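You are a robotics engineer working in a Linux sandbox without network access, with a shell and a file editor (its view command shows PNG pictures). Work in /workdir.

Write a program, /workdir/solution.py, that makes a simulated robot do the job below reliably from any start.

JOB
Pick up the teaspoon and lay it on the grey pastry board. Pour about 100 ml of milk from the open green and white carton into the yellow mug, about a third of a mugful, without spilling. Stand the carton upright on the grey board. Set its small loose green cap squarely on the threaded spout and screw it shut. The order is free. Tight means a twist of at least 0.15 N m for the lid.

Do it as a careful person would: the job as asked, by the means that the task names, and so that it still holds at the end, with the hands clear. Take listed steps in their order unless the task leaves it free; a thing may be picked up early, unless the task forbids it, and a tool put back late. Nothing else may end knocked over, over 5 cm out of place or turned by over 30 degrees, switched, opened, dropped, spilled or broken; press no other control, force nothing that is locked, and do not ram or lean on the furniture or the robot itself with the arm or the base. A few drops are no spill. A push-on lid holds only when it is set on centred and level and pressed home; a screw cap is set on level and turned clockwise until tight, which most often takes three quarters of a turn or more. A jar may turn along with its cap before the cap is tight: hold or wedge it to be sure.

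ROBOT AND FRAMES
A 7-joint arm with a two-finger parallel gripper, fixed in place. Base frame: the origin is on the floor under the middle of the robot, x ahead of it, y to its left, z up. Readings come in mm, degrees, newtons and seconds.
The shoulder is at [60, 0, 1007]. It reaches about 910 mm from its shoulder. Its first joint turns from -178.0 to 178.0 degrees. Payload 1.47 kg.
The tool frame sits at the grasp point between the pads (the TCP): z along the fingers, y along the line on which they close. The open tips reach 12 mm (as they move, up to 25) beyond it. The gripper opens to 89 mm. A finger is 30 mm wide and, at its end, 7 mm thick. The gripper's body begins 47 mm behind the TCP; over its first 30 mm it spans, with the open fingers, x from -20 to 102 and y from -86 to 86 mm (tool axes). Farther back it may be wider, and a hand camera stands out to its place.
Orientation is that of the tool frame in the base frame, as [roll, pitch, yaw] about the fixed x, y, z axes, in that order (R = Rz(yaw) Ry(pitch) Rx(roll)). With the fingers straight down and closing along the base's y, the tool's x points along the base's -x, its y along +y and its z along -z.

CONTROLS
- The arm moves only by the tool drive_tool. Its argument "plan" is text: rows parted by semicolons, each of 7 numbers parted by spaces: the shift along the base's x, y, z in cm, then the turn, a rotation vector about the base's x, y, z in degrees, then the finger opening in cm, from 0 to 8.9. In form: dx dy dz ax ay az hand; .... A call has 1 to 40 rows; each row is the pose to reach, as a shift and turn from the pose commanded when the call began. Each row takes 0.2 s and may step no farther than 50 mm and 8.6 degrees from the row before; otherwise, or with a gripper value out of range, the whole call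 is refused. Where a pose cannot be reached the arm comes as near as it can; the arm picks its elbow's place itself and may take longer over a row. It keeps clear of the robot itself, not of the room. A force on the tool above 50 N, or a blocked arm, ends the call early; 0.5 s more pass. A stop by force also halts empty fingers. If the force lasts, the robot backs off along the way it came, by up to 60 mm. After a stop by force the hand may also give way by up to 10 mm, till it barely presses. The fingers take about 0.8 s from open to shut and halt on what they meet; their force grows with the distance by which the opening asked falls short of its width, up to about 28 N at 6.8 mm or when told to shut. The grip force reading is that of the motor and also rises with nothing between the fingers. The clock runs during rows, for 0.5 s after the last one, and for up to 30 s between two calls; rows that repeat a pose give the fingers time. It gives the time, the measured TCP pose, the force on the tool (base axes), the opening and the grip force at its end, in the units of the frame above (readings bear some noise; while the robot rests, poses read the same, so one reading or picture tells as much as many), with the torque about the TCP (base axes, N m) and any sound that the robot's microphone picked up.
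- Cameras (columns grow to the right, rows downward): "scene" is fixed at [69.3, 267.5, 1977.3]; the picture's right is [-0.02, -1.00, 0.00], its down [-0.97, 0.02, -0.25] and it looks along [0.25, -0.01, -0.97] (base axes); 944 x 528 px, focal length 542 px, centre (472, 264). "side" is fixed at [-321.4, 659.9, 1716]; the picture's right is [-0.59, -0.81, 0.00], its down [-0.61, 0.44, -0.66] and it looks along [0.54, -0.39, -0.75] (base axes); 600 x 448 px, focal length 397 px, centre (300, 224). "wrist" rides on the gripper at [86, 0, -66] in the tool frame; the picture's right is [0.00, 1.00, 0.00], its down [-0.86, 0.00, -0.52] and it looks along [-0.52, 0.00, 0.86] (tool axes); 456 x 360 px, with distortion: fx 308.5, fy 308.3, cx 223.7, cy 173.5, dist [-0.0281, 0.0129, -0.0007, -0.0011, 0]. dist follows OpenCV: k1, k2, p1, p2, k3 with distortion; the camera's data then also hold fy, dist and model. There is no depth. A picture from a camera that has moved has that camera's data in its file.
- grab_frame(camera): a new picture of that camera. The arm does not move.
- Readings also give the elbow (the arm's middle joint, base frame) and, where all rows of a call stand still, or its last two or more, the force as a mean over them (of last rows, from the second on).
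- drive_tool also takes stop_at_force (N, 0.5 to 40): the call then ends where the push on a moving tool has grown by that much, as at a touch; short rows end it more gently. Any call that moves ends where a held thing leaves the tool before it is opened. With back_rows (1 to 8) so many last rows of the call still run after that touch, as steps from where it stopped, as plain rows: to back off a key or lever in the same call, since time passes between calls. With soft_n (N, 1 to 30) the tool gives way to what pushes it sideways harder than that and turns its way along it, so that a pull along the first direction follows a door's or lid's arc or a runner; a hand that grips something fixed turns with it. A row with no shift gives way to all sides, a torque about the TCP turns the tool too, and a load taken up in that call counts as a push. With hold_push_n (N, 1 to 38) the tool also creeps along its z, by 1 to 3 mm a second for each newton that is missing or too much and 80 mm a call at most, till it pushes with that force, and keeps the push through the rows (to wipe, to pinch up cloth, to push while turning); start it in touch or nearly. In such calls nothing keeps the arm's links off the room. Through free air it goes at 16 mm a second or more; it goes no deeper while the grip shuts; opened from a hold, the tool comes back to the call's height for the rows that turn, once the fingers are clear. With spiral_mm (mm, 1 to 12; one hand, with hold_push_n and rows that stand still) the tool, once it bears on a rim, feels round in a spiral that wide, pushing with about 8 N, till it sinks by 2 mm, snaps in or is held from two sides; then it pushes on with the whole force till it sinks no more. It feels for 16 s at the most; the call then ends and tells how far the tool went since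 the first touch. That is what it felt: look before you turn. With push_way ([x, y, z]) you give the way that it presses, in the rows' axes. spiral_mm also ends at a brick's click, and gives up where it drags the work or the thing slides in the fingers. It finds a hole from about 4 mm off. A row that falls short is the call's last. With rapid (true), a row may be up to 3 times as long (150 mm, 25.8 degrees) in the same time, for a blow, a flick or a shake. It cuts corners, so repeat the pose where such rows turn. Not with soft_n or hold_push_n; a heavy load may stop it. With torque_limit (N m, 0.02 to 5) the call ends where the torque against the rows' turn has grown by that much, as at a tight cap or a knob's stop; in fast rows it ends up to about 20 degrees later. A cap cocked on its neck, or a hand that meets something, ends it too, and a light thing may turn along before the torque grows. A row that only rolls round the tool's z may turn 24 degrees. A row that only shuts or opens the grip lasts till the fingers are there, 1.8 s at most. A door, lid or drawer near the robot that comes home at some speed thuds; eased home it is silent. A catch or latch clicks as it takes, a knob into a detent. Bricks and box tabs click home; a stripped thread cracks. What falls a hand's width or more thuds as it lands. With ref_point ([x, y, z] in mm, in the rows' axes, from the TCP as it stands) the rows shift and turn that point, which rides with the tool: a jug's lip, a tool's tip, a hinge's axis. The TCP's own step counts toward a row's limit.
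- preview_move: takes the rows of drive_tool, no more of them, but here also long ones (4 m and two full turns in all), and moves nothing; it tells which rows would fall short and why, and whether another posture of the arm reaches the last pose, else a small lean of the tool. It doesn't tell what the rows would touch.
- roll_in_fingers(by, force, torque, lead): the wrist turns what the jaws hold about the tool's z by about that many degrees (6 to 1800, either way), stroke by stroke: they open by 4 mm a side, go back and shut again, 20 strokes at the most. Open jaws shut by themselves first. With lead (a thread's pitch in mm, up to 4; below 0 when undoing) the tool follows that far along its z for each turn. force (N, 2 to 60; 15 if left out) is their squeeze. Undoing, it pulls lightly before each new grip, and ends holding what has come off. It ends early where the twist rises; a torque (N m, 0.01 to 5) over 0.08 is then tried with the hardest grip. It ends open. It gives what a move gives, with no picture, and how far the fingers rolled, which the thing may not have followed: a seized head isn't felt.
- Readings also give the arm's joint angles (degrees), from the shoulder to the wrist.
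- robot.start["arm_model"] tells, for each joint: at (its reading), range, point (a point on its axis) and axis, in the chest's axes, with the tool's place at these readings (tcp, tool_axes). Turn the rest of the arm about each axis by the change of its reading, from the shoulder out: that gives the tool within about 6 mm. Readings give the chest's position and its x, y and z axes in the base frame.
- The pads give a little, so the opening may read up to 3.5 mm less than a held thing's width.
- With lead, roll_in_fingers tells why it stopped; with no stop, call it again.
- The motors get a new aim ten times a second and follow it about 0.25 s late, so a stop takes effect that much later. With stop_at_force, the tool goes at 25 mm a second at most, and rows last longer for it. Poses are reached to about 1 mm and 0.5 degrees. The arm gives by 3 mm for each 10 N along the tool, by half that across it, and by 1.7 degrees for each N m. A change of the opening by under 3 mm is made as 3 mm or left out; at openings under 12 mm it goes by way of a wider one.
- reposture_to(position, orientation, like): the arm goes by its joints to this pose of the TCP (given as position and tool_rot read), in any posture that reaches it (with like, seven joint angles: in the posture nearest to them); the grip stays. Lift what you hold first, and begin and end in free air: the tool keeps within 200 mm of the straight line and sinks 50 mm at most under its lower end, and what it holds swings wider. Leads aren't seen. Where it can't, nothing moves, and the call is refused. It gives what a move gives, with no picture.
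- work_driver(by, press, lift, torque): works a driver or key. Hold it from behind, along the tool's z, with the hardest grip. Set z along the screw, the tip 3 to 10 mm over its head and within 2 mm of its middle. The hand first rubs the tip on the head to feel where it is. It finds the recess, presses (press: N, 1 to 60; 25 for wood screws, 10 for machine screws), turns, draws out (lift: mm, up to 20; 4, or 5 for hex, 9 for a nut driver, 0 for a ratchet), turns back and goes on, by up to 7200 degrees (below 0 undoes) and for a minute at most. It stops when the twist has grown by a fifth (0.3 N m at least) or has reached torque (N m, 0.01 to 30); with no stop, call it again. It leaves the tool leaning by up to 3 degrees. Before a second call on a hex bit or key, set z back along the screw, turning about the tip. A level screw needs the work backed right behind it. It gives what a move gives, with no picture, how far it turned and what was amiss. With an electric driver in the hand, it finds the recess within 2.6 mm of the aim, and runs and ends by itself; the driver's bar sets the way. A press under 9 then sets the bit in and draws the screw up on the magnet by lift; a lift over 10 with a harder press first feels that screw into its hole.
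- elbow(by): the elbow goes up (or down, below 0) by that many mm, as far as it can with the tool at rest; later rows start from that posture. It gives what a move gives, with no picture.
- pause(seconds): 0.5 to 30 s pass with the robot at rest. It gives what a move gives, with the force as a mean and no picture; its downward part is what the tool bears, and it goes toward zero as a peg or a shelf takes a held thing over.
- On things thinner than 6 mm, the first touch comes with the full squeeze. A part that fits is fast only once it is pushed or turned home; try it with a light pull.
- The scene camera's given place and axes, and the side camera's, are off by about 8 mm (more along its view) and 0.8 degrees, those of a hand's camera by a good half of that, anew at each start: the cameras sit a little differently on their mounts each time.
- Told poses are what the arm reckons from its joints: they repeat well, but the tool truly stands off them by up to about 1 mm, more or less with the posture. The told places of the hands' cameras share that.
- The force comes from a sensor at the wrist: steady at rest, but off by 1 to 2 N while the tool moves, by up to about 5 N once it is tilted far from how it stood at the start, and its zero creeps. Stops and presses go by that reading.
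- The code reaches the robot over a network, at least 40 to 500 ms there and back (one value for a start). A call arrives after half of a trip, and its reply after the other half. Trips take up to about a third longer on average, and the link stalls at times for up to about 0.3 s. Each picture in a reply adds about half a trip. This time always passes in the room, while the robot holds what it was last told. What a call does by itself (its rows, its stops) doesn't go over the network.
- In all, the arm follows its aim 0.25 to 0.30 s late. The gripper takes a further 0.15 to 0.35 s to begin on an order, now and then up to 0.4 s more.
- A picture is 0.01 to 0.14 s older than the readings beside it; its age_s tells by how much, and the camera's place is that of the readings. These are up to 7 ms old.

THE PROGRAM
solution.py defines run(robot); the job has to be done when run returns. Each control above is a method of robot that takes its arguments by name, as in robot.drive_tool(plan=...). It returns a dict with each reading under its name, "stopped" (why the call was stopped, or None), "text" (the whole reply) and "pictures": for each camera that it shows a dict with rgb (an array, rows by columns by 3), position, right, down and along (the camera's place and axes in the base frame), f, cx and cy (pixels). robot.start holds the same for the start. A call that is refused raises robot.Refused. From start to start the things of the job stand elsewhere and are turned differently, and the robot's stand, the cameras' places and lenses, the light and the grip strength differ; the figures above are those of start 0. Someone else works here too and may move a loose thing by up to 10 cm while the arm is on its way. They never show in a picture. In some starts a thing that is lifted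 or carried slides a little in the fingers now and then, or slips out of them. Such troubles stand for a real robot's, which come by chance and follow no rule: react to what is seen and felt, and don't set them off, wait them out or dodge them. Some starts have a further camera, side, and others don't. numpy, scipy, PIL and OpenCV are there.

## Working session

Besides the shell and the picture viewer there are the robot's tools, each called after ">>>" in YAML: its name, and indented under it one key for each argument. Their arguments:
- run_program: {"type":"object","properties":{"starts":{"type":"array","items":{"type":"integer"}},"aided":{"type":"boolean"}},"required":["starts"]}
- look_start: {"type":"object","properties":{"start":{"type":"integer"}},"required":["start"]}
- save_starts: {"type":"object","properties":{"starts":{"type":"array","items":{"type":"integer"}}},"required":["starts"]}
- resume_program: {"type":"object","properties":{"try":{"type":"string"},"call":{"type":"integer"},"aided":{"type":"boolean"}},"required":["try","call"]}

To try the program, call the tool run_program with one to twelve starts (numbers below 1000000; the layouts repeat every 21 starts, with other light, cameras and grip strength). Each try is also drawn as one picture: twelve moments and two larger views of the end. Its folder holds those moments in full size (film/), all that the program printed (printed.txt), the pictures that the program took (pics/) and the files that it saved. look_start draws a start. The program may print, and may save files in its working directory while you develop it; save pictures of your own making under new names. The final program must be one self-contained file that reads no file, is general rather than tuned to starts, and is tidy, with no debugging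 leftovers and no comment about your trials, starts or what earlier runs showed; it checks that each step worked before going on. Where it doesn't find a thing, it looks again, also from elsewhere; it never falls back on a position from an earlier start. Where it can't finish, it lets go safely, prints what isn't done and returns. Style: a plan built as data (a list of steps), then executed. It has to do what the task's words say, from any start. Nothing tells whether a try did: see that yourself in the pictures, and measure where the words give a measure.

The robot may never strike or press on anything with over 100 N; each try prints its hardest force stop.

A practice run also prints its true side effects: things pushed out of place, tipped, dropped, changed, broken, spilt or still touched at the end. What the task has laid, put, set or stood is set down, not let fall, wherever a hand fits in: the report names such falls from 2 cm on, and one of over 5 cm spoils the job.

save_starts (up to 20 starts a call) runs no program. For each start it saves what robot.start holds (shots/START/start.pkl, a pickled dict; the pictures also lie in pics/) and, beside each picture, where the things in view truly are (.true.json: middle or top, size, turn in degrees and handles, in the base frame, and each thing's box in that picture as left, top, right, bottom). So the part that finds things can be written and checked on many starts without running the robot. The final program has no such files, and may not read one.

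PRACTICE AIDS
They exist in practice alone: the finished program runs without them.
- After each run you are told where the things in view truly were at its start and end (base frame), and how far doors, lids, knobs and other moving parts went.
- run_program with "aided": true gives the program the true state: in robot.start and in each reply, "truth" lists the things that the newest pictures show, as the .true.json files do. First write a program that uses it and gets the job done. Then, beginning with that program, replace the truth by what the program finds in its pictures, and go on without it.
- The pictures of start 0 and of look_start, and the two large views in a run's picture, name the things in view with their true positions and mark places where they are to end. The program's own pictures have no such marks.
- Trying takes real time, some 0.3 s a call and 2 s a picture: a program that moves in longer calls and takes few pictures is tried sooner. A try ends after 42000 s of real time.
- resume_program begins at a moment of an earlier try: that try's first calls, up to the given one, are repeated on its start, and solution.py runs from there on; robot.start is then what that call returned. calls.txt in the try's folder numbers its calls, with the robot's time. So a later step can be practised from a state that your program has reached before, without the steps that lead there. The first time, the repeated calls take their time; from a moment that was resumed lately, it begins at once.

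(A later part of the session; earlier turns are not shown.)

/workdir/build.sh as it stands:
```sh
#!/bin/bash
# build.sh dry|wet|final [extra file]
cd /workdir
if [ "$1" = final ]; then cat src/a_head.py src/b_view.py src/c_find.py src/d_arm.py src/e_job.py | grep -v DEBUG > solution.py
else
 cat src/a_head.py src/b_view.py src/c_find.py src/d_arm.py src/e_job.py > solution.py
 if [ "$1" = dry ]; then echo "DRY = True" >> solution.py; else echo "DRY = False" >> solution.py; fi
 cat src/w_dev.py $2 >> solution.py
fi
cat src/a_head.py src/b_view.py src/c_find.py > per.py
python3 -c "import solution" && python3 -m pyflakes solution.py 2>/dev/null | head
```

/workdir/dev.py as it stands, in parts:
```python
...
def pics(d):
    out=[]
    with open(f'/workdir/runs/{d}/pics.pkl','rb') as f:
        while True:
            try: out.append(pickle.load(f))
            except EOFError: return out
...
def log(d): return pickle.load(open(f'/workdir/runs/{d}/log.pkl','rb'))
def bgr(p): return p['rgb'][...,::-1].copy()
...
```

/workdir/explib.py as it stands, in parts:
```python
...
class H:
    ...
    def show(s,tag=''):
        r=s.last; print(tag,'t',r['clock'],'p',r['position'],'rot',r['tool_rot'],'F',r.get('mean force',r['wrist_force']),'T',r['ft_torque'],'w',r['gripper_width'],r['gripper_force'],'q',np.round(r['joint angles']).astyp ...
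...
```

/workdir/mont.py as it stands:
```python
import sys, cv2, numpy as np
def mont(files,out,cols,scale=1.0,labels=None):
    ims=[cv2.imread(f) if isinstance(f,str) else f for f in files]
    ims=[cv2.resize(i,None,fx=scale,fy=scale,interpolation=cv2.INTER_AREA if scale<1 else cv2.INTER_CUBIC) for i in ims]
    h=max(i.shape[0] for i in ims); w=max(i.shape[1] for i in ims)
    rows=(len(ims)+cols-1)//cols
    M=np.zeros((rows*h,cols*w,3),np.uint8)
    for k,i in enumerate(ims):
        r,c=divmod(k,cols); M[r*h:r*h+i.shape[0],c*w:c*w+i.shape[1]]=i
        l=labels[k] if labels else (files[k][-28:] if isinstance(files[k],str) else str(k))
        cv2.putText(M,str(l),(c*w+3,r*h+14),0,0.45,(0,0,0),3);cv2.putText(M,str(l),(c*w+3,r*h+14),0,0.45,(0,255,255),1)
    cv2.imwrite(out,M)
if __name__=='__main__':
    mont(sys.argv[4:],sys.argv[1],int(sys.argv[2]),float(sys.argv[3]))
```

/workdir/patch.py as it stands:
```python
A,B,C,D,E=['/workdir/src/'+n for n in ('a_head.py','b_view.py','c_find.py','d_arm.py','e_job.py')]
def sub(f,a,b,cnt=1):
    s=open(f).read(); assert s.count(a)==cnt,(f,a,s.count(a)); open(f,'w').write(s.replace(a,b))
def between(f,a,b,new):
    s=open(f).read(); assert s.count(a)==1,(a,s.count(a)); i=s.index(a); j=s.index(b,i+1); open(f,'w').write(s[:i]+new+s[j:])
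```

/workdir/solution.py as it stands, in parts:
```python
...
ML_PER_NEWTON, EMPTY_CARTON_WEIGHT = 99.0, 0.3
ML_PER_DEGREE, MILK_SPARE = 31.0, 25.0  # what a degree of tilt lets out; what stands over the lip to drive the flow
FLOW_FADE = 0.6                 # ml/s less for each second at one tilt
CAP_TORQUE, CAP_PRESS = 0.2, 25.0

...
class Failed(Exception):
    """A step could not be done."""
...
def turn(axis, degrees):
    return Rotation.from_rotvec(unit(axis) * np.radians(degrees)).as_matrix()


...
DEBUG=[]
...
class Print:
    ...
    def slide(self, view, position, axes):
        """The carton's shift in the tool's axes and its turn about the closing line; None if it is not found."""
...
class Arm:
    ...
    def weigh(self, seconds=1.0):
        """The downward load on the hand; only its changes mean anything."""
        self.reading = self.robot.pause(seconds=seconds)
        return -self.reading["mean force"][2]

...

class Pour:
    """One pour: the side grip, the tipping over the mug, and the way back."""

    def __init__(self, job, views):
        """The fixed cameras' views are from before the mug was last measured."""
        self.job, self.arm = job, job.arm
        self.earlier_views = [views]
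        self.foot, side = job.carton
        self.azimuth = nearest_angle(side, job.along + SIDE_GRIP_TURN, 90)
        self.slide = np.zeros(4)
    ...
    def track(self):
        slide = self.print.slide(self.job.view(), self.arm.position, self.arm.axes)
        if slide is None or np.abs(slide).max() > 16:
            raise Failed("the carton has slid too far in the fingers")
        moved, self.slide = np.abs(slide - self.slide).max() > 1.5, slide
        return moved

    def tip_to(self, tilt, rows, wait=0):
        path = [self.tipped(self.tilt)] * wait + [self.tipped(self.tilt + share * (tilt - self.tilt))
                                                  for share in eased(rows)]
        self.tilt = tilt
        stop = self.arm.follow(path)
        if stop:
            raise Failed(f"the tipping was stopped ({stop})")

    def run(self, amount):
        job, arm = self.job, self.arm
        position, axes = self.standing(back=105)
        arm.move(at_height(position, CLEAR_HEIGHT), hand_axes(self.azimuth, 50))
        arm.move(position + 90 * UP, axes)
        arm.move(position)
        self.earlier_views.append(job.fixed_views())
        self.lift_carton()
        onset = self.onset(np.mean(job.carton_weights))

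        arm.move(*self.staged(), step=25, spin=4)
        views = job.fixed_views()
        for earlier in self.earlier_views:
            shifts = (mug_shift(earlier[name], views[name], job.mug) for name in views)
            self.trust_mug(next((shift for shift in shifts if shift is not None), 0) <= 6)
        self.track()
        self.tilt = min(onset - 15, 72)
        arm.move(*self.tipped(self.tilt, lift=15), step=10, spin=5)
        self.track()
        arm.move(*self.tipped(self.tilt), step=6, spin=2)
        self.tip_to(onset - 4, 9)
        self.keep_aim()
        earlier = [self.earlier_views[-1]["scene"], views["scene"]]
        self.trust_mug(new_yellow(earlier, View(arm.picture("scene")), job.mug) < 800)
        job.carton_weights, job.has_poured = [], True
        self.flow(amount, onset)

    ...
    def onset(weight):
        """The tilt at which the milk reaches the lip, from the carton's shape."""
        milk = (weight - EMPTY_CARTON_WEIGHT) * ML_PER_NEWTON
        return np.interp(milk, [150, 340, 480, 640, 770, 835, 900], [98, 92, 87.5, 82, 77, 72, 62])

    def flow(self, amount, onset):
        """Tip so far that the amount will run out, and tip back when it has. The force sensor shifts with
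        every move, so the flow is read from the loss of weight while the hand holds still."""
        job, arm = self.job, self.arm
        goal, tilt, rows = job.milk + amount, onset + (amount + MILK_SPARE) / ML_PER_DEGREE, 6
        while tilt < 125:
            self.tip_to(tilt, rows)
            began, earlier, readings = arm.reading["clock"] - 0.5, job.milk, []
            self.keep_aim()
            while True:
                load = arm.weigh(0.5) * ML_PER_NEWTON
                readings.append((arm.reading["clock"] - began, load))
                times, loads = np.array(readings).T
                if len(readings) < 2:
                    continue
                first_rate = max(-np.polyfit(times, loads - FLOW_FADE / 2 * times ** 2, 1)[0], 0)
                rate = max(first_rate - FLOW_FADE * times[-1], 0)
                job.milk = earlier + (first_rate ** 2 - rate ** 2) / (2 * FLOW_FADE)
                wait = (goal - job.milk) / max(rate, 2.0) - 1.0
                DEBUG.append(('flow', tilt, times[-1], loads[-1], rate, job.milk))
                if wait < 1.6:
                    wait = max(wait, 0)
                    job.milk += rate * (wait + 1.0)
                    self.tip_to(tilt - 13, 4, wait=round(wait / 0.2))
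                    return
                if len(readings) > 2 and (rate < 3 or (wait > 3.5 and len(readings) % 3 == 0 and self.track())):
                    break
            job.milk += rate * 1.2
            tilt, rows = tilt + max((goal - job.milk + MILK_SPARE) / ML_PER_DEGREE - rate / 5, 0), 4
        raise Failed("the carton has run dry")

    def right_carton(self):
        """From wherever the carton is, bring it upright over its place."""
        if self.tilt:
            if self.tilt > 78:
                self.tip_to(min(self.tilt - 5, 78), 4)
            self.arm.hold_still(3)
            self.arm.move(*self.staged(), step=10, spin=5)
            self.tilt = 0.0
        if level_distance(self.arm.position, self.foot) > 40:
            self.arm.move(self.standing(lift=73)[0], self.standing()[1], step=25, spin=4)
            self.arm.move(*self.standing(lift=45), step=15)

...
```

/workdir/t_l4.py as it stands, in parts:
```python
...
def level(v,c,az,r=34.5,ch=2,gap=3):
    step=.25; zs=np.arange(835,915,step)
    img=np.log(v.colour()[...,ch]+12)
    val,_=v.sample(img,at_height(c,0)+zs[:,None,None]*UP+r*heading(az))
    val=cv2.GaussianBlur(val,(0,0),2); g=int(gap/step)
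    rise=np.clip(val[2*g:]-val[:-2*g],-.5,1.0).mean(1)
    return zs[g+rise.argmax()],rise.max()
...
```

>>> run_program:
  starts: [23,24,25,27,30,31,32,35]
  aided: true

```text
start 23: the program ran to its end; ended at 367 s after 193 calls; force stops 0; side effects: none; picture: runs/024_start23/film.png
truly, at the start (base frame, mm): teaspoon middle [597.0, 174.0, 935.0], turned -45.0 degrees; pastry board middle [240.0, 446.0, 848.0], turned -45.0 degrees; milk carton middle [440.0, 192.0, 961.0], turned 117.0 degrees; mug middle [611.0, 160.0, 887.0], turned -45.0 degrees
truly, at the end (base frame, mm): teaspoon middle [194.0, 502.0, 859.0], turned -45.0 degrees; pastry board middle [240.0, 446.0, 848.0], turned -45.0 degrees; milk carton middle [337.0, 330.0, 968.0], turned 49.0 degrees; mug middle [611.0, 160.0, 887.0], turned -45.0 degrees; lid middle [337.0, 330.0, 1083.0], turned -103.0 degrees; bread box lid middle [509.0, 530.0, 983.0], turned to -0.0 degrees (shut 0.0, open 92.0)
truly, parts that move: bread box lid turns from 0 (shut) to 92 (open) degrees: -0 at the start, -0 to -0 on the way, -0 at the end; wine cart drawer slides from 0 (shut) to 328 (open) mm: 0 at the start, 0 to 0 on the way, 0 at the end
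pour the milk: the carton has slid too far in the fingers
   newyellow [0.]
   flow [ 95.1   4.1 337.6  12.3  55.4]
   flow [ 95.1   5.1 328.7  10.2  60. ]
   flow [ 95.1   6.2 320.8   8.6  64.7]
   flow [ 95.1   7.2 316.8   7.   65.7]
   flow [ 95.1   8.3 312.8   5.5  66.7]
   flow [ 95.1  10.9 302.    3.6  74.4]
   flow [ 95.1  11.9 298.    2.9  77. ]
   flow [ 95.9   4.2 268.3   3.7 101.1]
milk in the mug: about 105 ml
   milk [104.8 155.2]
[193 367s] check the result ok carton [0.7 0.9] mug [0.7 0.9] spoon [-2.9  3.8] turned 282
all done

start 24: the program ran to its end; ended at 381 s after 164 calls; force stops 0; side effects: none; picture: runs/024_start24/film.png
truly, at the start (base frame, mm): teaspoon middle [138.0, -562.0, 935.0], turned -135.0 degrees; pastry board middle [410.0, -205.0, 848.0], turned -135.0 degrees; milk carton middle [136.0, -419.0, 961.0], turned 149.0 degrees; mug middle [125.0, -575.0, 887.0], turned -135.0 degrees; lid middle [57.0, -438.0, 850.0], turned -135.0 degrees
truly, at the end (base frame, mm): teaspoon middle [468.0, -157.0, 859.0], turned -135.0 degrees; pastry board middle [410.0, -205.0, 848.0], turned -135.0 degrees; milk carton middle [293.0, -295.0, 968.0], turned 155.0 degrees; mug middle [125.0, -575.0, 887.0], turned -135.0 degrees; lid middle [293.0, -295.0, 1083.0], turned 170.0 degrees; bread box lid middle [495.0, -473.0, 983.0], turned to -0.0 degrees (shut 0.0, open 92.0)
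truly, parts that move: bread box lid turns from 0 (shut) to 92 (open) degrees: -0 at the start, -0 to -0 on the way, -0 at the end; wine cart drawer slides from 0 (shut) to 328 (open) mm: 0 at the start, 0 to 0 on the way, 0 at the end
   newyellow [92.]
   flow [ 94.9   5.3 314.8   8.8  54.9]
   flow [ 94.9   6.7 303.9   7.6  64.7]
   flow [ 94.9   8.1 300.    5.5  63.9]
   flow [ 94.9   9.7 295.    3.8  65.1]
   flow [ 94.9  11.1 286.1   3.2  72.4]
   flow [ 94.9  14.4 278.2   1.3  81.6]
   flow [ 95.9   5.3 226.7   6.7 126.9]
milk in the mug: about 159 ml
   milk [133.5 158.9]
[164 381s] check the result ok carton [-0.2  0.4] mug [-2.5 -1.7] spoon [0.  0.9] turned 260
all done

start 25: the program ran to its end; ended at 371 s after 161 calls; force stops 0; side effects: none; picture: runs/024_start25/film.png
truly, at the start (base frame, mm): teaspoon middle [597.0, 174.0, 935.0], turned -45.0 degrees; pastry board middle [240.0, 446.0, 848.0], turned -45.0 degrees; milk carton middle [682.0, 284.0, 961.0], turned 149.0 degrees; mug middle [611.0, 160.0, 887.0], turned -45.0 degrees; bread box lid middle [509.0, 530.0, 983.0], turned to -0.0 degrees (shut 0.0, open 92.0); lid middle [474.0, 92.0, 850.0], turned -45.0 degrees
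truly, at the end (base frame, mm): teaspoon middle [199.0, 497.0, 859.0], turned -47.0 degrees; pastry board middle [240.0, 446.0, 848.0], turned -45.0 degrees; milk carton middle [335.0, 320.0, 968.0], turned 63.0 degrees; mug middle [611.0, 160.0, 887.0], turned -45.0 degrees; lid middle [335.0, 320.0, 1083.0], turned -89.0 degrees; bread box lid middle [509.0, 530.0, 983.0], turned to -0.0 degrees (shut 0.0, open 92.0)
truly, parts that move: bread box lid turns from 0 (shut) to 92 (open) degrees: -0 at the start, -0 to -0 on the way, -0 at the end; wine cart drawer slides from 0 (shut) to 328 (open) mm: 0 at the start, 0 to 0 on the way, 0 at the end
   newyellow [0.]
   flow [ 94.6   5.1 359.4   8.1  48.9]
   flow [ 94.6   6.4 349.5   7.3  58.7]
   flow [ 94.6   9.9 336.6   3.6  65.4]
   flow [ 94.6  11.3 331.7   2.7  69.2]
   flow [ 95.7   5.3 310.9   2.4  93.6]
milk in the mug: about 137 ml
   milk [ 98.  137.4]
[161 371s] check the result ok carton [ 0.2 -0.7] mug [0.2 0.5] spoon [-3.3  3.2] turned 262
all done

start 27: the program ran to its end; ended at 324 s after 162 calls; force stops 0; side effects: none; picture: runs/024_start27/film.png
truly, at the start (base frame, mm): teaspoon middle [597.0, 174.0, 935.0], turned -45.0 degrees; pastry board middle [240.0, 446.0, 848.0], turned -45.0 degrees; milk carton middle [460.0, 208.0, 961.0], turned 30.0 degrees; mug middle [611.0, 160.0, 887.0], turned -45.0 degrees
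truly, at the end (base frame, mm): teaspoon middle [194.0, 499.0, 859.0], turned -47.0 degrees; pastry board middle [240.0, 446.0, 848.0], turned -45.0 degrees; milk carton middle [331.0, 328.0, 968.0], turned 52.0 degrees; mug middle [611.0, 160.0, 887.0], turned -45.0 degrees; lid middle [331.0, 328.0, 1083.0], turned -101.0 degrees; bread box lid middle [509.0, 530.0, 983.0], turned to -0.0 degrees (shut 0.0, open 92.0)
truly, parts that move: bread box lid turns from 0 (shut) to 92 (open) degrees: -0 at the start, -0 to -0 on the way, -0 at the end; wine cart drawer slides from 0 (shut) to 328 (open) mm: 0 at the start, 0 to 0 on the way, 0 at the end
   newyellow [108.]
   flow [ 94.1   4.3 394.    8.7  43. ]
   flow [ 94.1   5.4 387.1   7.1  46.9]
   flow [ 94.1   8.  371.2   5.3  61.7]
   flow [ 94.1   9.1 367.3   4.4  65.3]
   flow [ 94.1  10.2 363.3   3.7  68.7]
   flow [ 94.1  12.9 358.4   1.8  73.2]
   flow [ 95.2   4.4 328.7   3.3  95.6]
milk in the mug: about 133 ml
   milk [ 98.8 132.7]
[162 324s] check the result ok carton [-1.1  0.6] mug [-0.7  0.8] spoon [-4.3  2.9] turned 275
all done

start 30: the program ran to its end; ended at 324 s after 163 calls; force stops 0; side effects: none; picture: runs/024_start30/film.png
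truly, at the start (base frame, mm): teaspoon middle [597.0, 174.0, 935.0], turned -45.0 degrees; pastry board middle [240.0, 445.0, 848.0], turned -45.0 degrees; milk carton middle [453.0, 207.0, 961.0], turned -19.0 degrees; mug middle [611.0, 160.0, 887.0], turned -45.0 degrees; lid middle [474.0, 92.0, 850.0], turned -45.0 degrees
truly, at the end (base frame, mm): teaspoon middle [193.0, 498.0, 859.0], turned -46.0 degrees; pastry board middle [240.0, 446.0, 848.0], turned -45.0 degrees; milk carton middle [333.0, 322.0, 968.0], turned -155.0 degrees; mug middle [611.0, 160.0, 887.0], turned -45.0 degrees; lid middle [333.0, 322.0, 1083.0], turned -128.0 degrees; bread box lid middle [509.0, 530.0, 983.0], turned to -0.0 degrees (shut 0.0, open 92.0)
truly, parts that move: bread box lid turns from 0 (shut) to 92 (open) degrees: -0 at the start, -0 to -0 on the way, -0 at the end; wine cart drawer slides from 0 (shut) to 328 (open) mm: 0 at the start, 0 to 0 on the way, 0 at the end
   newyellow [32.]
   flow [ 94.1   4.2 210.9  10.5  49.3]
   flow [ 94.1   5.2 203.    8.8  54. ]
   flow [ 94.1   7.8 185.1   6.5  68.7]
   flow [ 94.1   8.9 183.2   5.1  69.5]
   flow [ 94.1  10.1 179.2   4.1  71.6]
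   flow [ 94.1  12.5 173.2   2.3  75.9]
   flow [ 95.    4.  144.5   4.2 100.2]
milk in the mug: about 136 ml
   milk [104.3 136.5]
[163 324s] check the result ok carton [ 0.  -0.1] mug [ 0.5 -0.6] spoon [-4.7  2.8] turned 300
all done

start 31: the program ran to its end; ended at 386 s after 162 calls; force stops 0; side effects: none; picture: runs/024_start31/film.png
truly, at the start (base frame, mm): teaspoon middle [597.0, 174.0, 935.0], turned -45.0 degrees; pastry board middle [240.0, 445.0, 848.0], turned -45.0 degrees; milk carton middle [629.0, 303.0, 961.0], turned 42.0 degrees; mug middle [611.0, 160.0, 887.0], turned -45.0 degrees
truly, at the end (base frame, mm): teaspoon middle [193.0, 499.0, 859.0], turned -46.0 degrees; pastry board middle [240.0, 445.0, 848.0], turned -45.0 degrees; milk carton middle [333.0, 323.0, 968.0], turned 20.0 degrees; mug middle [611.0, 160.0, 887.0], turned -45.0 degrees; lid middle [333.0, 323.0, 1083.0], turned -134.0 degrees; bread box lid middle [509.0, 530.0, 983.0], turned to -0.0 degrees (shut 0.0, open 92.0)
truly, parts that move: bread box lid turns from 0 (shut) to 92 (open) degrees: -0 at the start, -0 to -0 on the way, -0 at the end; wine cart drawer slides from 0 (shut) to 328 (open) mm: 0 at the start, 0 to 0 on the way, 0 at the end
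   newyellow [0.]
   flow [ 94.9   5.7 313.8   9.4  63.6]
   flow [ 94.9   7.2 306.9   6.4  61.3]
   flow [ 94.9  10.7 293.    3.3  69.9]
   flow [ 94.9  12.2 290.1   2.2  71.7]
   flow [ 96.1   5.3 253.4   4.5 106.8]
milk in the mug: about 158 ml
   milk [111.4 158. ]
[162 385s] check the result ok carton [ 1.6 -0.7] mug [ 1.6 -0.8] spoon [-2.1  3.9] turned 308
all done

start 32: the program ran to its end; ended at 329 s after 163 calls; force stops 0; side effects: none; picture: runs/024_start32/film.png
truly, at the start (base frame, mm): teaspoon middle [633.0, 138.0, 935.0], turned -45.0 degrees; pastry board middle [276.0, 410.0, 848.0], turned -45.0 degrees; milk carton middle [473.0, 162.0, 961.0], turned 131.0 degrees; mug middle [646.0, 125.0, 887.0], turned -45.0 degrees
truly, at the end (base frame, mm): teaspoon middle [230.0, 467.0, 859.0], turned -47.0 degrees; pastry board middle [276.0, 410.0, 848.0], turned -45.0 degrees; milk carton middle [365.0, 293.0, 968.0], turned 50.0 degrees; mug middle [646.0, 125.0, 887.0], turned -45.0 degrees; lid middle [365.0, 293.0, 1083.0], turned -102.0 degrees; bread box lid middle [544.0, 495.0, 983.0], turned to -0.0 degrees (shut 0.0, open 92.0)
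truly, parts that move: bread box lid turns from 0 (shut) to 92 (open) degrees: -0 at the start, -0 to -0 on the way, -0 at the end; wine cart drawer slides from 0 (shut) to 328 (open) mm: 0 at the start, 0 to 0 on the way, 0 at the end
   newyellow [0.]
   flow [ 94.3   4.1 412.8   8.7  40.6]
   flow [ 94.3   5.2 403.9   7.9  49.1]
   flow [ 94.3   7.8 390.1   5.3  59.7]
   flow [ 94.3   8.9 384.1   4.6  64.9]
   flow [ 94.3  10.  380.2   3.9  68.9]
   flow [ 94.3  12.4 372.2   2.4  76.4]
   flow [ 95.2   4.4 351.4   0.6  87.6]
   flow [ 95.2   5.5 346.5   2.   99.6]
milk in the mug: about 142 ml
   milk [101.6 142.1]
[163 329s] check the result ok carton [0.9 0.8] mug [ 1.8 -0.1] spoon [-2.9  4.6] turned 277
all done

start 35: the program ran to its end; ended at 342 s after 163 calls; force stops 0; side effects: none; picture: runs/024_start35/film.png
truly, at the start (base frame, mm): teaspoon middle [597.0, 244.0, 935.0], turned -45.0 degrees; pastry board middle [209.0, 501.0, 848.0], turned 135.0 degrees; milk carton middle [437.0, 266.0, 961.0], turned -125.0 degrees; mug middle [611.0, 231.0, 887.0], turned -45.0 degrees
truly, at the end (base frame, mm): teaspoon middle [161.0, 558.0, 859.0], turned -45.0 degrees; pastry board middle [209.0, 501.0, 848.0], turned 135.0 degrees; milk carton middle [300.0, 390.0, 968.0], turned -122.0 degrees; mug middle [611.0, 231.0, 887.0], turned -45.0 degrees; lid middle [300.0, 390.0, 1083.0], turned -82.0 degrees; bread box lid middle [509.0, 601.0, 983.0], turned to -0.0 degrees (shut 0.0, open 92.0)
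truly, parts that move: bread box lid turns from 0 (shut) to 92 (open) degrees: -0 at the start, -0 to -0 on the way, -0 at the end; wine cart drawer slides from 0 (shut) to 328 (open) mm: 0 at the start, 0 to 0 on the way, 0 at the end
   newyellow [4.]
   flow [94.7  4.7 16.8 11.8 62.1]
   flow [94.7  5.9 11.9  7.6 55.4]
   flow [94.7  8.9 -5.   4.9 67.2]
   flow [94.7 10.1 -8.9  3.9 70.2]
   flow [ 94.7  11.3 -12.9   3.1  73.4]
   flow [ 94.7  14.2 -18.8   1.3  78.8]
   flow [ 95.8   4.8 -41.6   2.7 100. ]
milk in the mug: about 103 ml
   milk [102.7 155.2]
[163 342s] check the result ok carton [ 0.  -0.2] mug [ 0.3 -1.3] spoon [-2.7  2.5] turned 270
all done
```

```bash
cd /workdir
ls -la --time-style=full-iso runs/024_start*/log.pkl | awk '{printf "%s ", substr($7,1,5)}'; cat > t_f4.py <<'E'
from dev import *
from scipy.optimize import least_squares
LV={'023':{12:117,20:119,18:128,0:106,1:113,2:132,3:95,5:123,7:99,8:116},'024':{23:155,24:159,25:137,27:133,30:136,31:158,32:142,35:155}}
RUN={'%s_start%d'%(r,s):v for r in LV for s,v in LV[r].items()}
def tilt_of(r):
    R=Rot.from_euler('xyz',r['tool_rot'],degrees=True).as_matrix(); return np.degrees(np.arctan2(np.hypot(*R[:2,0]),R[2,0]))
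def data(d):
    L=log(d); i=[k for k,l in enumerate(L) if 'flow' in l['stack']]
    knots=[];R_=[];hold=0;a_prev=None; W=[]
    for l in L[i[0]-6:i[-1]+1]:
        r=l['r']
        if 'position' not in r: continue
        a=tilt_of(r); t=r['clock']
        if l['k']=='drive_tool':
            if a_prev is not None and 'flow' in l['stack']:
                n=l['kw']['plan'].count(';')+1; n=n if hold==0 else min(n,4)
                knots+=[(t-0.2-0.2*n*0.85,a_prev),(t-0.2-0.2*n*0.15,a)]; hold+=1
        else: R_.append((t-0.25,-r['mean force'][2]*99,hold))
        a_prev=a
    w=[-l['r']['mean force'][2] for l in L[:i[0]] if l['k']=='pause']
    return np.array(knots),np.array(R_),np.diff(w)[::2]
if __name__=='__main__':
  for d,v in RUN.items():
    kn,R,w=data(d); t0=kn[1,0]
    if d[:3]=='024': print(d,v,'w',w.round(2).tolist(),' '.join('[%.1f:%.1f]'%(t-t0,a) for t,a in kn[1::2]),' '.join('%.1f:%.0f'%(t-t0,m-R[0,1]) for t,m,h in R))
    else: print(d,v,'w',w.round(2).tolist())
E
python3 t_f4.py
```

```text
05:16 05:21 05:20 05:18 05:15 05:20 05:19 05:20 023_start12 117 w [4.18, 4.11]
023_start20 119 w [4.38, 3.9]
023_start18 128 w [4.73, 4.17]
023_start0 106 w [4.28, 4.24]
023_start1 113 w [4.1, 4.17]
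023_start2 132 w [4.32, 4.11]
023_start3 95 w [4.05, 4.36, 4.3]
023_start5 123 w [4.28, 4.33]
023_start7 99 w [4.25, 4.09]
023_start8 116 w [4.07, 4.34]
024_start23 155 w [4.18, 4.15, 3.83] [0.0:94.8] [12.9:95.9] [18.0:83.3] 2.6:0 3.7:-14 4.7:-23 5.8:-31 6.8:-35 7.9:-39 10.5:-50 11.5:-53 15.6:-79 16.6:-83
024_start24 159 w [4.14, 4.01] [0.0:94.6] [15.7:95.9] [22.4:82.8] 3.5:0 4.9:-13 6.3:-24 7.7:-28 9.3:-33 10.7:-42 14.0:-50 19.1:-91 20.5:-101
024_start25 137 w [4.06, 4.29] [0.0:94.6] [12.6:95.4] [19.9:82.6] 3.3:0 4.7:-12 6.0:-22 9.5:-35 10.9:-40 16.0:-56 17.4:-60
024_start27 133 w [4.36, 4.3] [0.0:94.1] [14.0:95.4] [19.4:82.1] 2.7:0 3.9:-11 5.0:-18 7.6:-34 8.7:-38 9.8:-42 12.5:-47 16.8:-72 17.9:-76
024_start30 136 w [4.31, 4.36] [0.0:94.2] [13.5:95.0] [18.4:82.0] 2.7:0 3.8:-12 4.8:-20 7.4:-38 8.5:-40 9.7:-44 12.1:-50 15.9:-73 17.0:-78
024_start31 158 w [4.27, 3.85] [0.0:95.0] [13.5:96.2] [20.1:82.7] 3.8:0 5.3:-15 6.8:-22 10.3:-36 11.8:-39 16.9:-68 18.3:-75
024_start32 142 w [4.34, 4.16] [0.0:94.3] [13.5:95.3] [20.0:82.1] 2.6:0 3.7:-10 4.8:-19 7.4:-33 8.5:-39 9.6:-43 12.0:-50 16.3:-70 17.4:-71 18.5:-76
024_start35 155 w [4.23, 4.06] [0.0:94.6] [15.4:95.7] [21.2:82.7] 3.0:0 4.3:-16 5.5:-21 8.5:-38 9.7:-42 10.9:-46 13.8:-51 18.4:-70 19.7:-74
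```

```bash
cd /workdir; cat > t_f5.py <<'E'
from t_f4 import *
import sys
def sim(knots,onset,k,p,G,tau=0,dt=0.05):
    ts=np.arange(knots[0,0],knots[-1,0]+1.5,dt); a=np.interp(ts,*knots.T)-onset; V=np.zeros(len(ts)); v=0.; al=a[0]
    for i in range(len(ts)):
        al+=(a[i]-al)*(dt/(tau+dt)); h=al-v/G
        if h>0: v+=dt*k*(h/2)**p
        V[i]=v
    return ts,V
def resid(D,onset,k,p,G,w0,tau=0,sd=1.5):
    kn,R,_=D; ts,V=sim(kn,onset,k,p,G,tau); e=R[:,1]+np.interp(R[:,0],ts,V)-w0
    out=[]
    for h in np.unique(R[:,2]):
        x=e[R[:,2]==h]; out+=list((x-x.mean())/sd)+[x.mean()/13]
    return np.array(out),V[-1]
if __name__=='__main__':
    Ds={d:data(d) for d in RUN}; N=len(Ds)
    def f(x):
        out=[]
        for i,s in enumerate(RUN):
            r,tot=resid(Ds[s],x[3+3*i],x[0]*np.exp(x[5+3*i]),x[1],x[2],x[4+3*i]); out+=list(r)+[(tot-RUN[s])/3,x[5+3*i]/0.1]
        return np.array(out)
    x0=[6,1.3,29]+sum([[90,Ds[s][1][0,1]+(55 if s[:3]=='024' else 0),0] for s in RUN],[])
    fit=least_squares(f,x0,loss='soft_l1',x_scale=[1,.1,1]+[.1,5,.05]*N,max_nfev=25); x=fit.x
    print(x[:3].round(2).tolist(),'rms',np.sqrt(np.mean(fit.fun**2)))
    for i,s in enumerate(RUN):
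        r,tot=resid(Ds[s],x[3+3*i],x[0]*np.exp(x[5+3*i]),x[1],x[2],x[4+3*i])
        g=least_squares(lambda y:np.r_[resid(Ds[s],y[0],x[0]*np.exp(y[2]),x[1],x[2],y[1])[0],y[2]/0.07],[90,x[4+3*i],0],loss='soft_l1',x_scale=[.1,5,.05])
        pred=resid(Ds[s],g.x[0],x[0]*np.exp(g.x[2]),x[1],x[2],g.x[1])[1]
        ff=resid(Ds[s],np.median(x[3::3]),x[0],x[1],x[2],0)[1]
        print(s,'w %.2f onset %.2f k %.2f tot %.0f lv %d rms %.2f | blind onset %.2f k %.2f err %.0f | ff err %.0f'%(Ds[s][2].mean(),x[3+3*i],x[5+3*i],tot,RUN[s],np.sqrt(np.mean(r**2)),g.x[0],g.x[2],pred-RUN[s],ff-RUN[s]))
E
time python3 t_f5.py
```

```text
[1.33, 3.04, 30.7] rms 0.8034265846776378
023_start12 w 4.15 onset 88.54 k 0.00 tot 117 lv 117 rms 0.80 | blind onset 88.52 k 0.00 err 1 | ff err 9
023_start20 w 4.14 onset 88.25 k -0.00 tot 119 lv 119 rms 0.98 | blind onset 88.27 k -0.00 err -1 | ff err -0
023_start18 w 4.45 onset 88.21 k 0.01 tot 126 lv 128 rms 0.62 | blind onset 88.60 k 0.00 err -13 | ff err -3
023_start0 w 4.26 onset 88.39 k 0.01 tot 107 lv 106 rms 0.64 | blind onset 88.11 k 0.00 err 9 | ff err 5
023_start1 w 4.13 onset 88.67 k -0.01 tot 113 lv 113 rms 0.43 | blind onset 88.59 k -0.00 err 3 | ff err 13
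023_start2 w 4.21 onset 88.12 k -0.00 tot 130 lv 132 rms 0.95 | blind onset 88.75 k -0.00 err -21 | ff err -6
023_start3 w 4.24 onset 88.27 k -0.01 tot 95 lv 95 rms 0.88 | blind onset 88.26 k -0.00 err 0 | ff err 1
023_start5 w 4.30 onset 88.03 k 0.01 tot 121 lv 123 rms 1.29 | blind onset 88.43 k 0.00 err -14 | ff err -9
023_start7 w 4.17 onset 88.87 k -0.01 tot 100 lv 99 rms 1.28 | blind onset 88.55 k -0.00 err 11 | ff err 20
023_start8 w 4.21 onset 88.25 k -0.00 tot 117 lv 116 rms 0.87 | blind onset 88.08 k -0.00 err 6 | ff err 1
024_start23 w 4.05 onset 88.14 k 0.03 tot 155 lv 155 rms 0.53 | blind onset 88.26 k 0.01 err -5 | ff err -4
024_start24 w 4.07 onset 88.09 k -0.04 tot 159 lv 159 rms 1.11 | blind onset 87.80 k -0.00 err 10 | ff err -3
024_start25 w 4.17 onset 88.54 k 0.01 tot 137 lv 137 rms 0.40 | blind onset 88.60 k 0.00 err -2 | ff err 8
024_start27 w 4.33 onset 88.26 k -0.02 tot 133 lv 133 rms 0.52 | blind onset 88.15 k 0.00 err 4 | ff err 1
024_start30 w 4.34 onset 87.99 k 0.01 tot 136 lv 136 rms 0.66 | blind onset 87.96 k 0.01 err 1 | ff err -8
024_start31 w 4.06 onset 88.47 k 0.02 tot 158 lv 158 rms 0.66 | blind onset 88.67 k 0.01 err -7 | ff err 6
024_start32 w 4.25 onset 88.17 k -0.01 tot 142 lv 142 rms 0.60 | blind onset 88.25 k -0.01 err -3 | ff err -2
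024_start35 w 4.14 onset 88.04 k 0.01 tot 155 lv 155 rms 0.62 | blind onset 88.04 k 0.01 err -0 | ff err -7/workdir/t_f5.py:7: RuntimeWarning: overflow encountered in scalar power
  if h>0: v+=dt*k*(h/2)**p
/workdir/t_f5.py:14: RuntimeWarning: invalid value encountered in subtract
  x=e[R[:,2]==h]; out+=list((x-x.mean())/sd)+[x.mean()/13]

real	0m9.837s
user	0m11.310s
sys	0m0.054s
```

```bash
cd /workdir; python3 - <<'E'
from dev import *
ims=[];lab=[]
for r,S in (('024',(23,24,25,27,30,31,32,35)),('023',(18,3,8,2))):
  for s in S:
    P=[p for p in pics('%s_start%d'%(r,s)) if 'look_into_mug' in p['tag']]
    ims.append(cv2.resize(bgr(P[-1])[50:300,100:350],None,fx=1.5,fy=1.5,interpolation=cv2.INTER_CUBIC)); lab.append(r+' '+str(s))
mont(ims,'v/show.png',4,1.0,lab)
E
```

```text
(no output)
```

View /workdir/v/show.png

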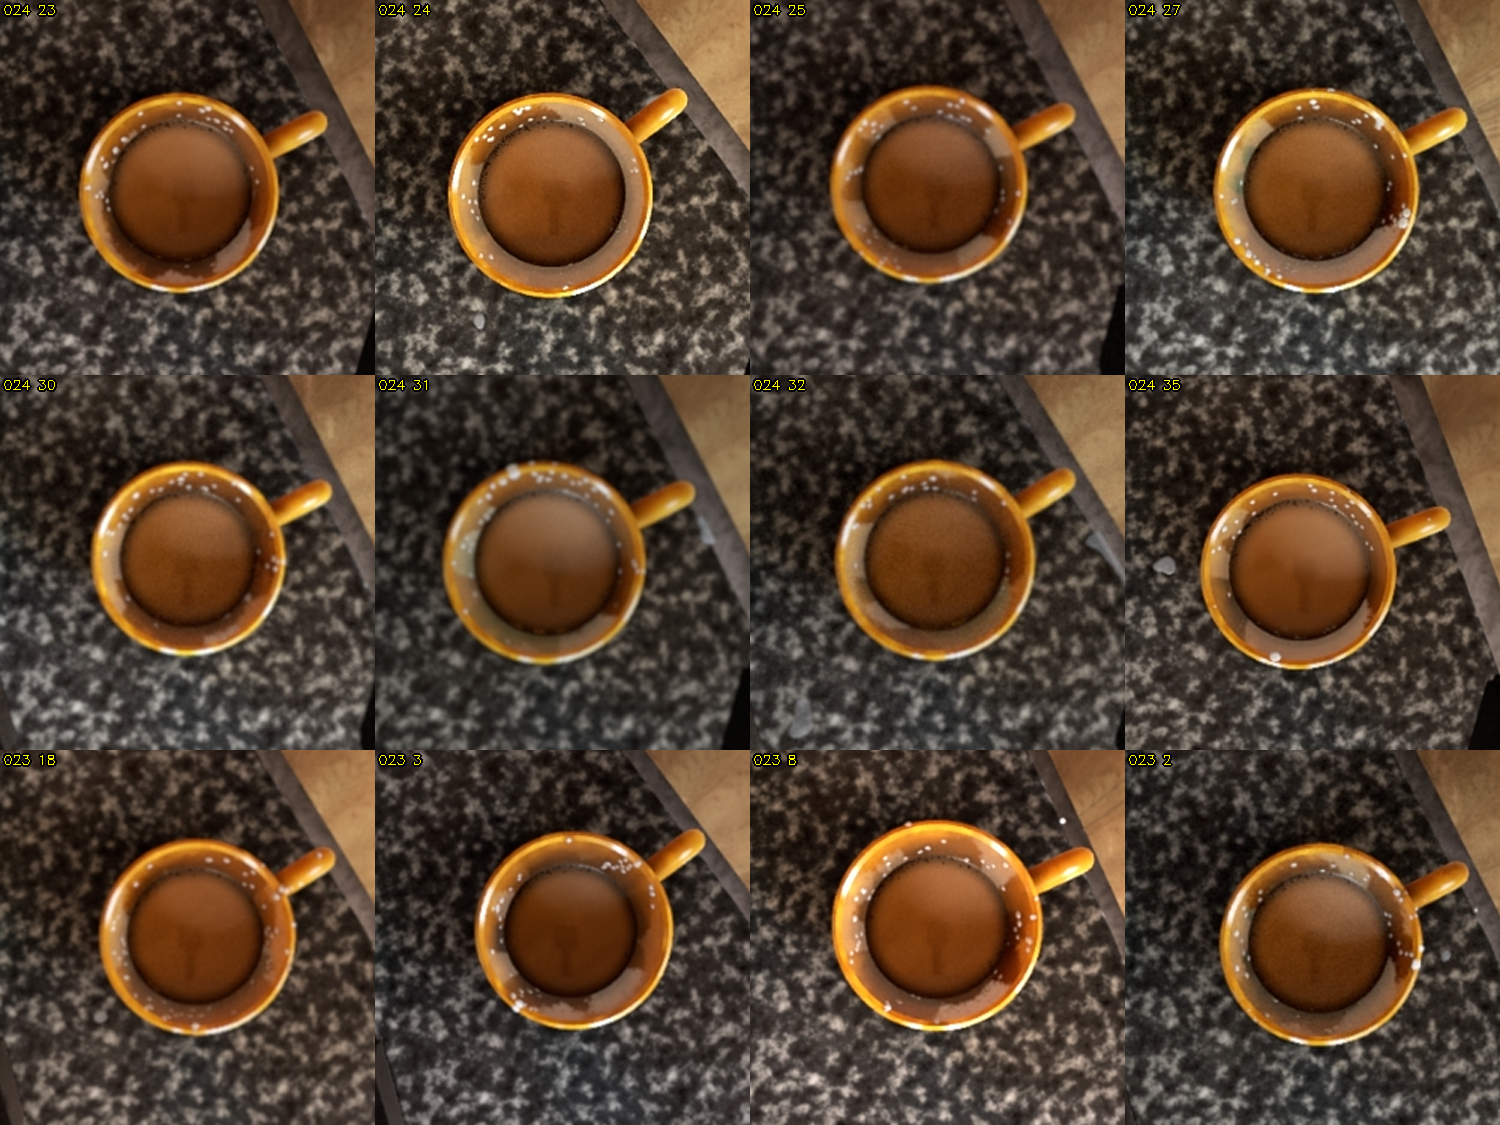

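```bash
cd /workdir; cat > p.py <<'E'
from patch import *
between(A,'ML_PER_DEGREE, MILK_SPARE','CAP_TORQUE, CAP_PRESS','''ML_PER_DEGREE = 30.7            # what each degree of tilt lets out in the end
FLOW_GAIN = 0.172               # ml/s for each cubed degree by which the carton is tipped past its level
''')
between(E,'    def flow(self, amount','    def right_carton(','''    def flow(self, amount, onset):
        """Tip so far that the amount will run out, hold still while it does, and tip back."""
        job, arm = self.job, self.arm
        stream = Stream(onset, arm.reading["clock"], self.true_tilt())
        before, rows = job.milk, 6
        tilt = onset + amount / ML_PER_DEGREE + 2.6
        while tilt < 125:
            self.tip_to(tilt, rows)
            stream.tipped(arm.reading["clock"], self.true_tilt(), rows)
            for count in range(1, 30):
                load = arm.weigh(0.5)
                poured, rate, head = stream.weighed(arm.reading["clock"], load)
                job.milk = before + poured
                wait = max((amount - poured) / max(rate, 2.0) - 1.0, 0)
                DEBUG.append(('flow', self.true_tilt(), arm.reading["clock"], load * 99, rate, poured))
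                if wait < 1.4 and count > 1:
                    job.milk += rate * (wait + 1.0)
                    self.tip_to(tilt - 13, 4, wait=round(wait / 0.2))
                    return
                if count > 3 and wait > 3 and (rate < 2.2 or (count % 4 == 0 and self.track())):
                    break
            tilt, rows = tilt + max((amount - poured) / ML_PER_DEGREE + 2.6 - head, 0), 4
        raise Failed("the carton has run dry")

    def true_tilt(self):
        return np.degrees(np.arccos((self.arm.axes @ turn([0, 1, 0], self.slide[3]))[2, 0]))

''')
sub(E,'[98, 92, 87.5, 82, 77, 72, 62]','[95.8, 89.8, 85.2, 80, 75, 70, 60]')
sub(E,'self.tip_to(onset - 4, 9)','self.tip_to(onset - 2, 9)')
sub(E,'min(onset - 15, 72)','min(onset - 14, 72)')
sub(E,'''class Pour:
''','''class Stream:
    """The milk that has run out, reckoned for many guesses of the tilt at which it began to. The force
    sensor shifts with every move, so the guesses are judged by the loss of weight within each hold."""

    def __init__(self, onset, clock, tilt):
        self.onsets = onset + np.linspace(-10, 10, 501)
        self.doubt = 3 * np.log1p((self.onsets - onset) ** 2 / 0.4)
        self.poured = np.zeros_like(self.onsets)
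        self.clock, self.tilt = clock, tilt
        self.holds = []

    def heads(self):
        return np.maximum(self.tilt - self.onsets - self.poured / ML_PER_DEGREE, 0)

    def run_until(self, clock, tilt):
        steps = 20
        fade = 2 * FLOW_GAIN / ML_PER_DEGREE * max(clock - self.clock, 0) / steps
        for self.tilt in np.linspace(self.tilt, tilt, steps):
            self.poured += ML_PER_DEGREE * self.heads() * (1 - (1 + fade * self.heads() ** 2) ** -0.5)
        self.clock = clock

    def tipped(self, clock, tilt, rows):
        """Take in a move of so many rows whose call has ended at this time."""
        self.run_until(clock - 0.2 - 0.17 * rows, self.tilt)
        self.run_until(clock - 0.2 - 0.03 * rows, tilt)
        self.holds.append([])

    def weighed(self, clock, load):
        """Take in a weighing. Returns the likeliest amount poured, its flow, and the tilt past the level."""
        self.run_until(clock - 0.25, self.tilt)
        self.holds[-1].append(load * ML_PER_NEWTON + self.poured)
        misfit = self.doubt + sum(3 * np.log1p((hold - np.mean(hold, 0)) ** 2 / 8).sum(0) for hold in self.holds)
        odds = np.exp((misfit.min() - misfit) / 2)
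        poured, head = (np.average(values, weights=odds) for values in (self.poured, self.heads()))
        return poured, FLOW_GAIN * head ** 3, head


class Pour:
''')
E
python3 p.py; ./build.sh wet; cat > t_f6.py <<'E'
from t_f4 import *
import solution as S
errs=[]
for d,v in RUN.items():
    L=log(d); i=[k for k,l in enumerate(L) if 'flow' in l['stack']]; w=data(d)[2]
    prev=[l['r'] for l in L[:i[0]] if 'position' in l['r']][-1]
    on=S.Pour.onset(w.mean()); st=S.Stream(on,prev['clock'],tilt_of(prev)); first=True; tr=[]
    for l in L[i[0]:i[-1]]:
        r=l['r']
        if l['k']=='drive_tool': st.tipped(r['clock'],tilt_of(r),l['kw']['plan'].count(';')+1)
        elif l['k']=='pause': p,q,h=st.weighed(r['clock'],-r['mean force'][2]); tr.append(round(p))
    wait=0.2*(L[i[-1]]['kw']['plan'].count(';')+1-4); est=p+q*(wait+1)
    errs.append(est-v); print(d,'onset0 %.1f est %.0f level %d err %.0f'%(on,est,v,est-v))
errs=np.array(errs); print(errs[:10].mean(),errs[:10].std(),errs[10:].mean(),errs[10:].std())
E
python3 t_f6.py
```

```text
023_start12 onset0 88.5 est 118 level 117 err 1
023_start20 onset0 88.5 est 118 level 119 err -1
023_start18 onset0 87.5 est 124 level 128 err -4
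023_start0 onset0 88.1 est 116 level 106 err 10
023_start1 onset0 88.5 est 116 level 113 err 3
023_start2 onset0 88.2 est 118 level 132 err -14
023_start3 onset0 88.2 est 99 level 95 err 4
023_start5 onset0 87.9 est 114 level 123 err -9
023_start7 onset0 88.4 est 116 level 99 err 17
023_start8 onset0 88.3 est 123 level 116 err 7
024_start23 onset0 88.8 est 144 level 155 err -11
024_start24 onset0 88.7 est 155 level 159 err -4
024_start25 onset0 88.4 est 137 level 137 err 0
024_start27 onset0 87.9 est 138 level 133 err 5
024_start30 onset0 87.8 est 137 level 136 err 1
024_start31 onset0 88.7 est 148 level 158 err -10
024_start32 onset0 88.1 est 140 level 142 err -2
024_start35 onset0 88.5 est 145 level 155 err -10
1.2760126276239105 8.640859799649983 -3.9269701782021116 5.502670158182109
```

```bash
cd /workdir; python3 - <<'E'
from dev import *
n=0; tq=[]
for f in sorted(glob.glob('runs/0[12]*_start*/log.pkl')):
    d=f.split('/')[1]
    if d[:3] in('010','011'): continue
    L=log(d); n+=1
    for k,l in enumerate(L):
        r=l['r']
        if r.get('stopped') and 'left the tool' in r['stopped']:
            nm='teaspoon' if 'spoon' in l['stack'] else 'lid' if 'cap' in l['stack'] else 'milk carton'
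            aft=[t for m in L[k+2:k+12] for t in (m['r'].get('truth') or []) if t['name']==nm]
            mug=[t for m in L[:k] for t in (m['r'].get('truth') or []) if t['name']=='mug'][-1]
            print(d,l['n'],l['stack'][:30],np.round(r['position']),nm,(np.array(aft[0]['centre'])-[*mug['centre'][:2],0],aft[0]['tilt']) if aft else None)
    t=[l['r']['ft_torque'][2] for l in L if 'tighten' in l['stack'] and 'torque_limit' in l['kw']]
    if d[:3] in('020','023','024'): tq.append('%s:%s'%(d[9:],t))
print(n,'runs'); print(' '.join(tq))
E
```

```text
013_start0 82 move<rise<let_go [ 398.  468. 1050.] milk carton (array([-285.,  167.,  968.]), 0)
013_start0 117 move<rise<let_go [ 375.  484. 1060.] milk carton (array([-285.,  167.,  968.]), 0)
013_start14 143 move<rise<let_go [ 440.  514. 1058.] milk carton (array([-343.,   96.,  968.]), 0)
015_start2 17 move<stand_carton [ 440.  190. 1101.] milk carton (array([-173.,   32.,  961.]), 0)
015_start6 42 move<travel<lay_spoon [194. 502. 963.] teaspoon (array([-450.,  358.,  860.]), 176)
020_start21 18 move<stand_carton [ 475.  322. 1102.] milk carton (array([-101.,  126.,  961.]), 0)
020_start22 40 move<travel<lay_spoon [194. 502. 989.] teaspoon (array([-456.,  370.,  859.]), 18)
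020_start22 68 lift_small<lay_spoon [155. 534. 922.] teaspoon (array([-457.,  376.,  859.]), 0)
023_start18 41 lower_to_touch<set_down<releas [236. 468. 898.] teaspoon (array([-414.,  345.,  859.]), 16)
023_start5 40 lift_small<lay_spoon [ 495. -351.  997.] teaspoon (array([  1.,  21., 935.]), 3)
023_start7 40 move<travel<lay_spoon [194. 502. 989.] teaspoon (array([-447.,  362.,  859.]), 18)
023_start7 55 move<travel<lay_spoon [194. 502. 906.] teaspoon (array([-429.,  363.,  859.]), 13)
46 runs
12:[-0.02] 13:[-0.03] 15:[-0.01] 16:[0.01] 17:[-0.03] 18:[-0.02] 19:[-0.02] 20:[] 21:[0.0] 22:[-0.02] 4:[-0.02] 6:[-0.03] 0:[0.0] 1:[-0.02] 12:[0.0] 18:[0.0] 2:[-0.02] 20:[-0.01] 3:[-0.01] 5:[-0.02] 7:[-0.01] 8:[-0.03] 23:[0.01] 24:[-0.01] 25:[-0.01] 27:[-0.01] 30:[-0.02] 31:[0.0] 32:[-0.01] 35:[-0.02]
```

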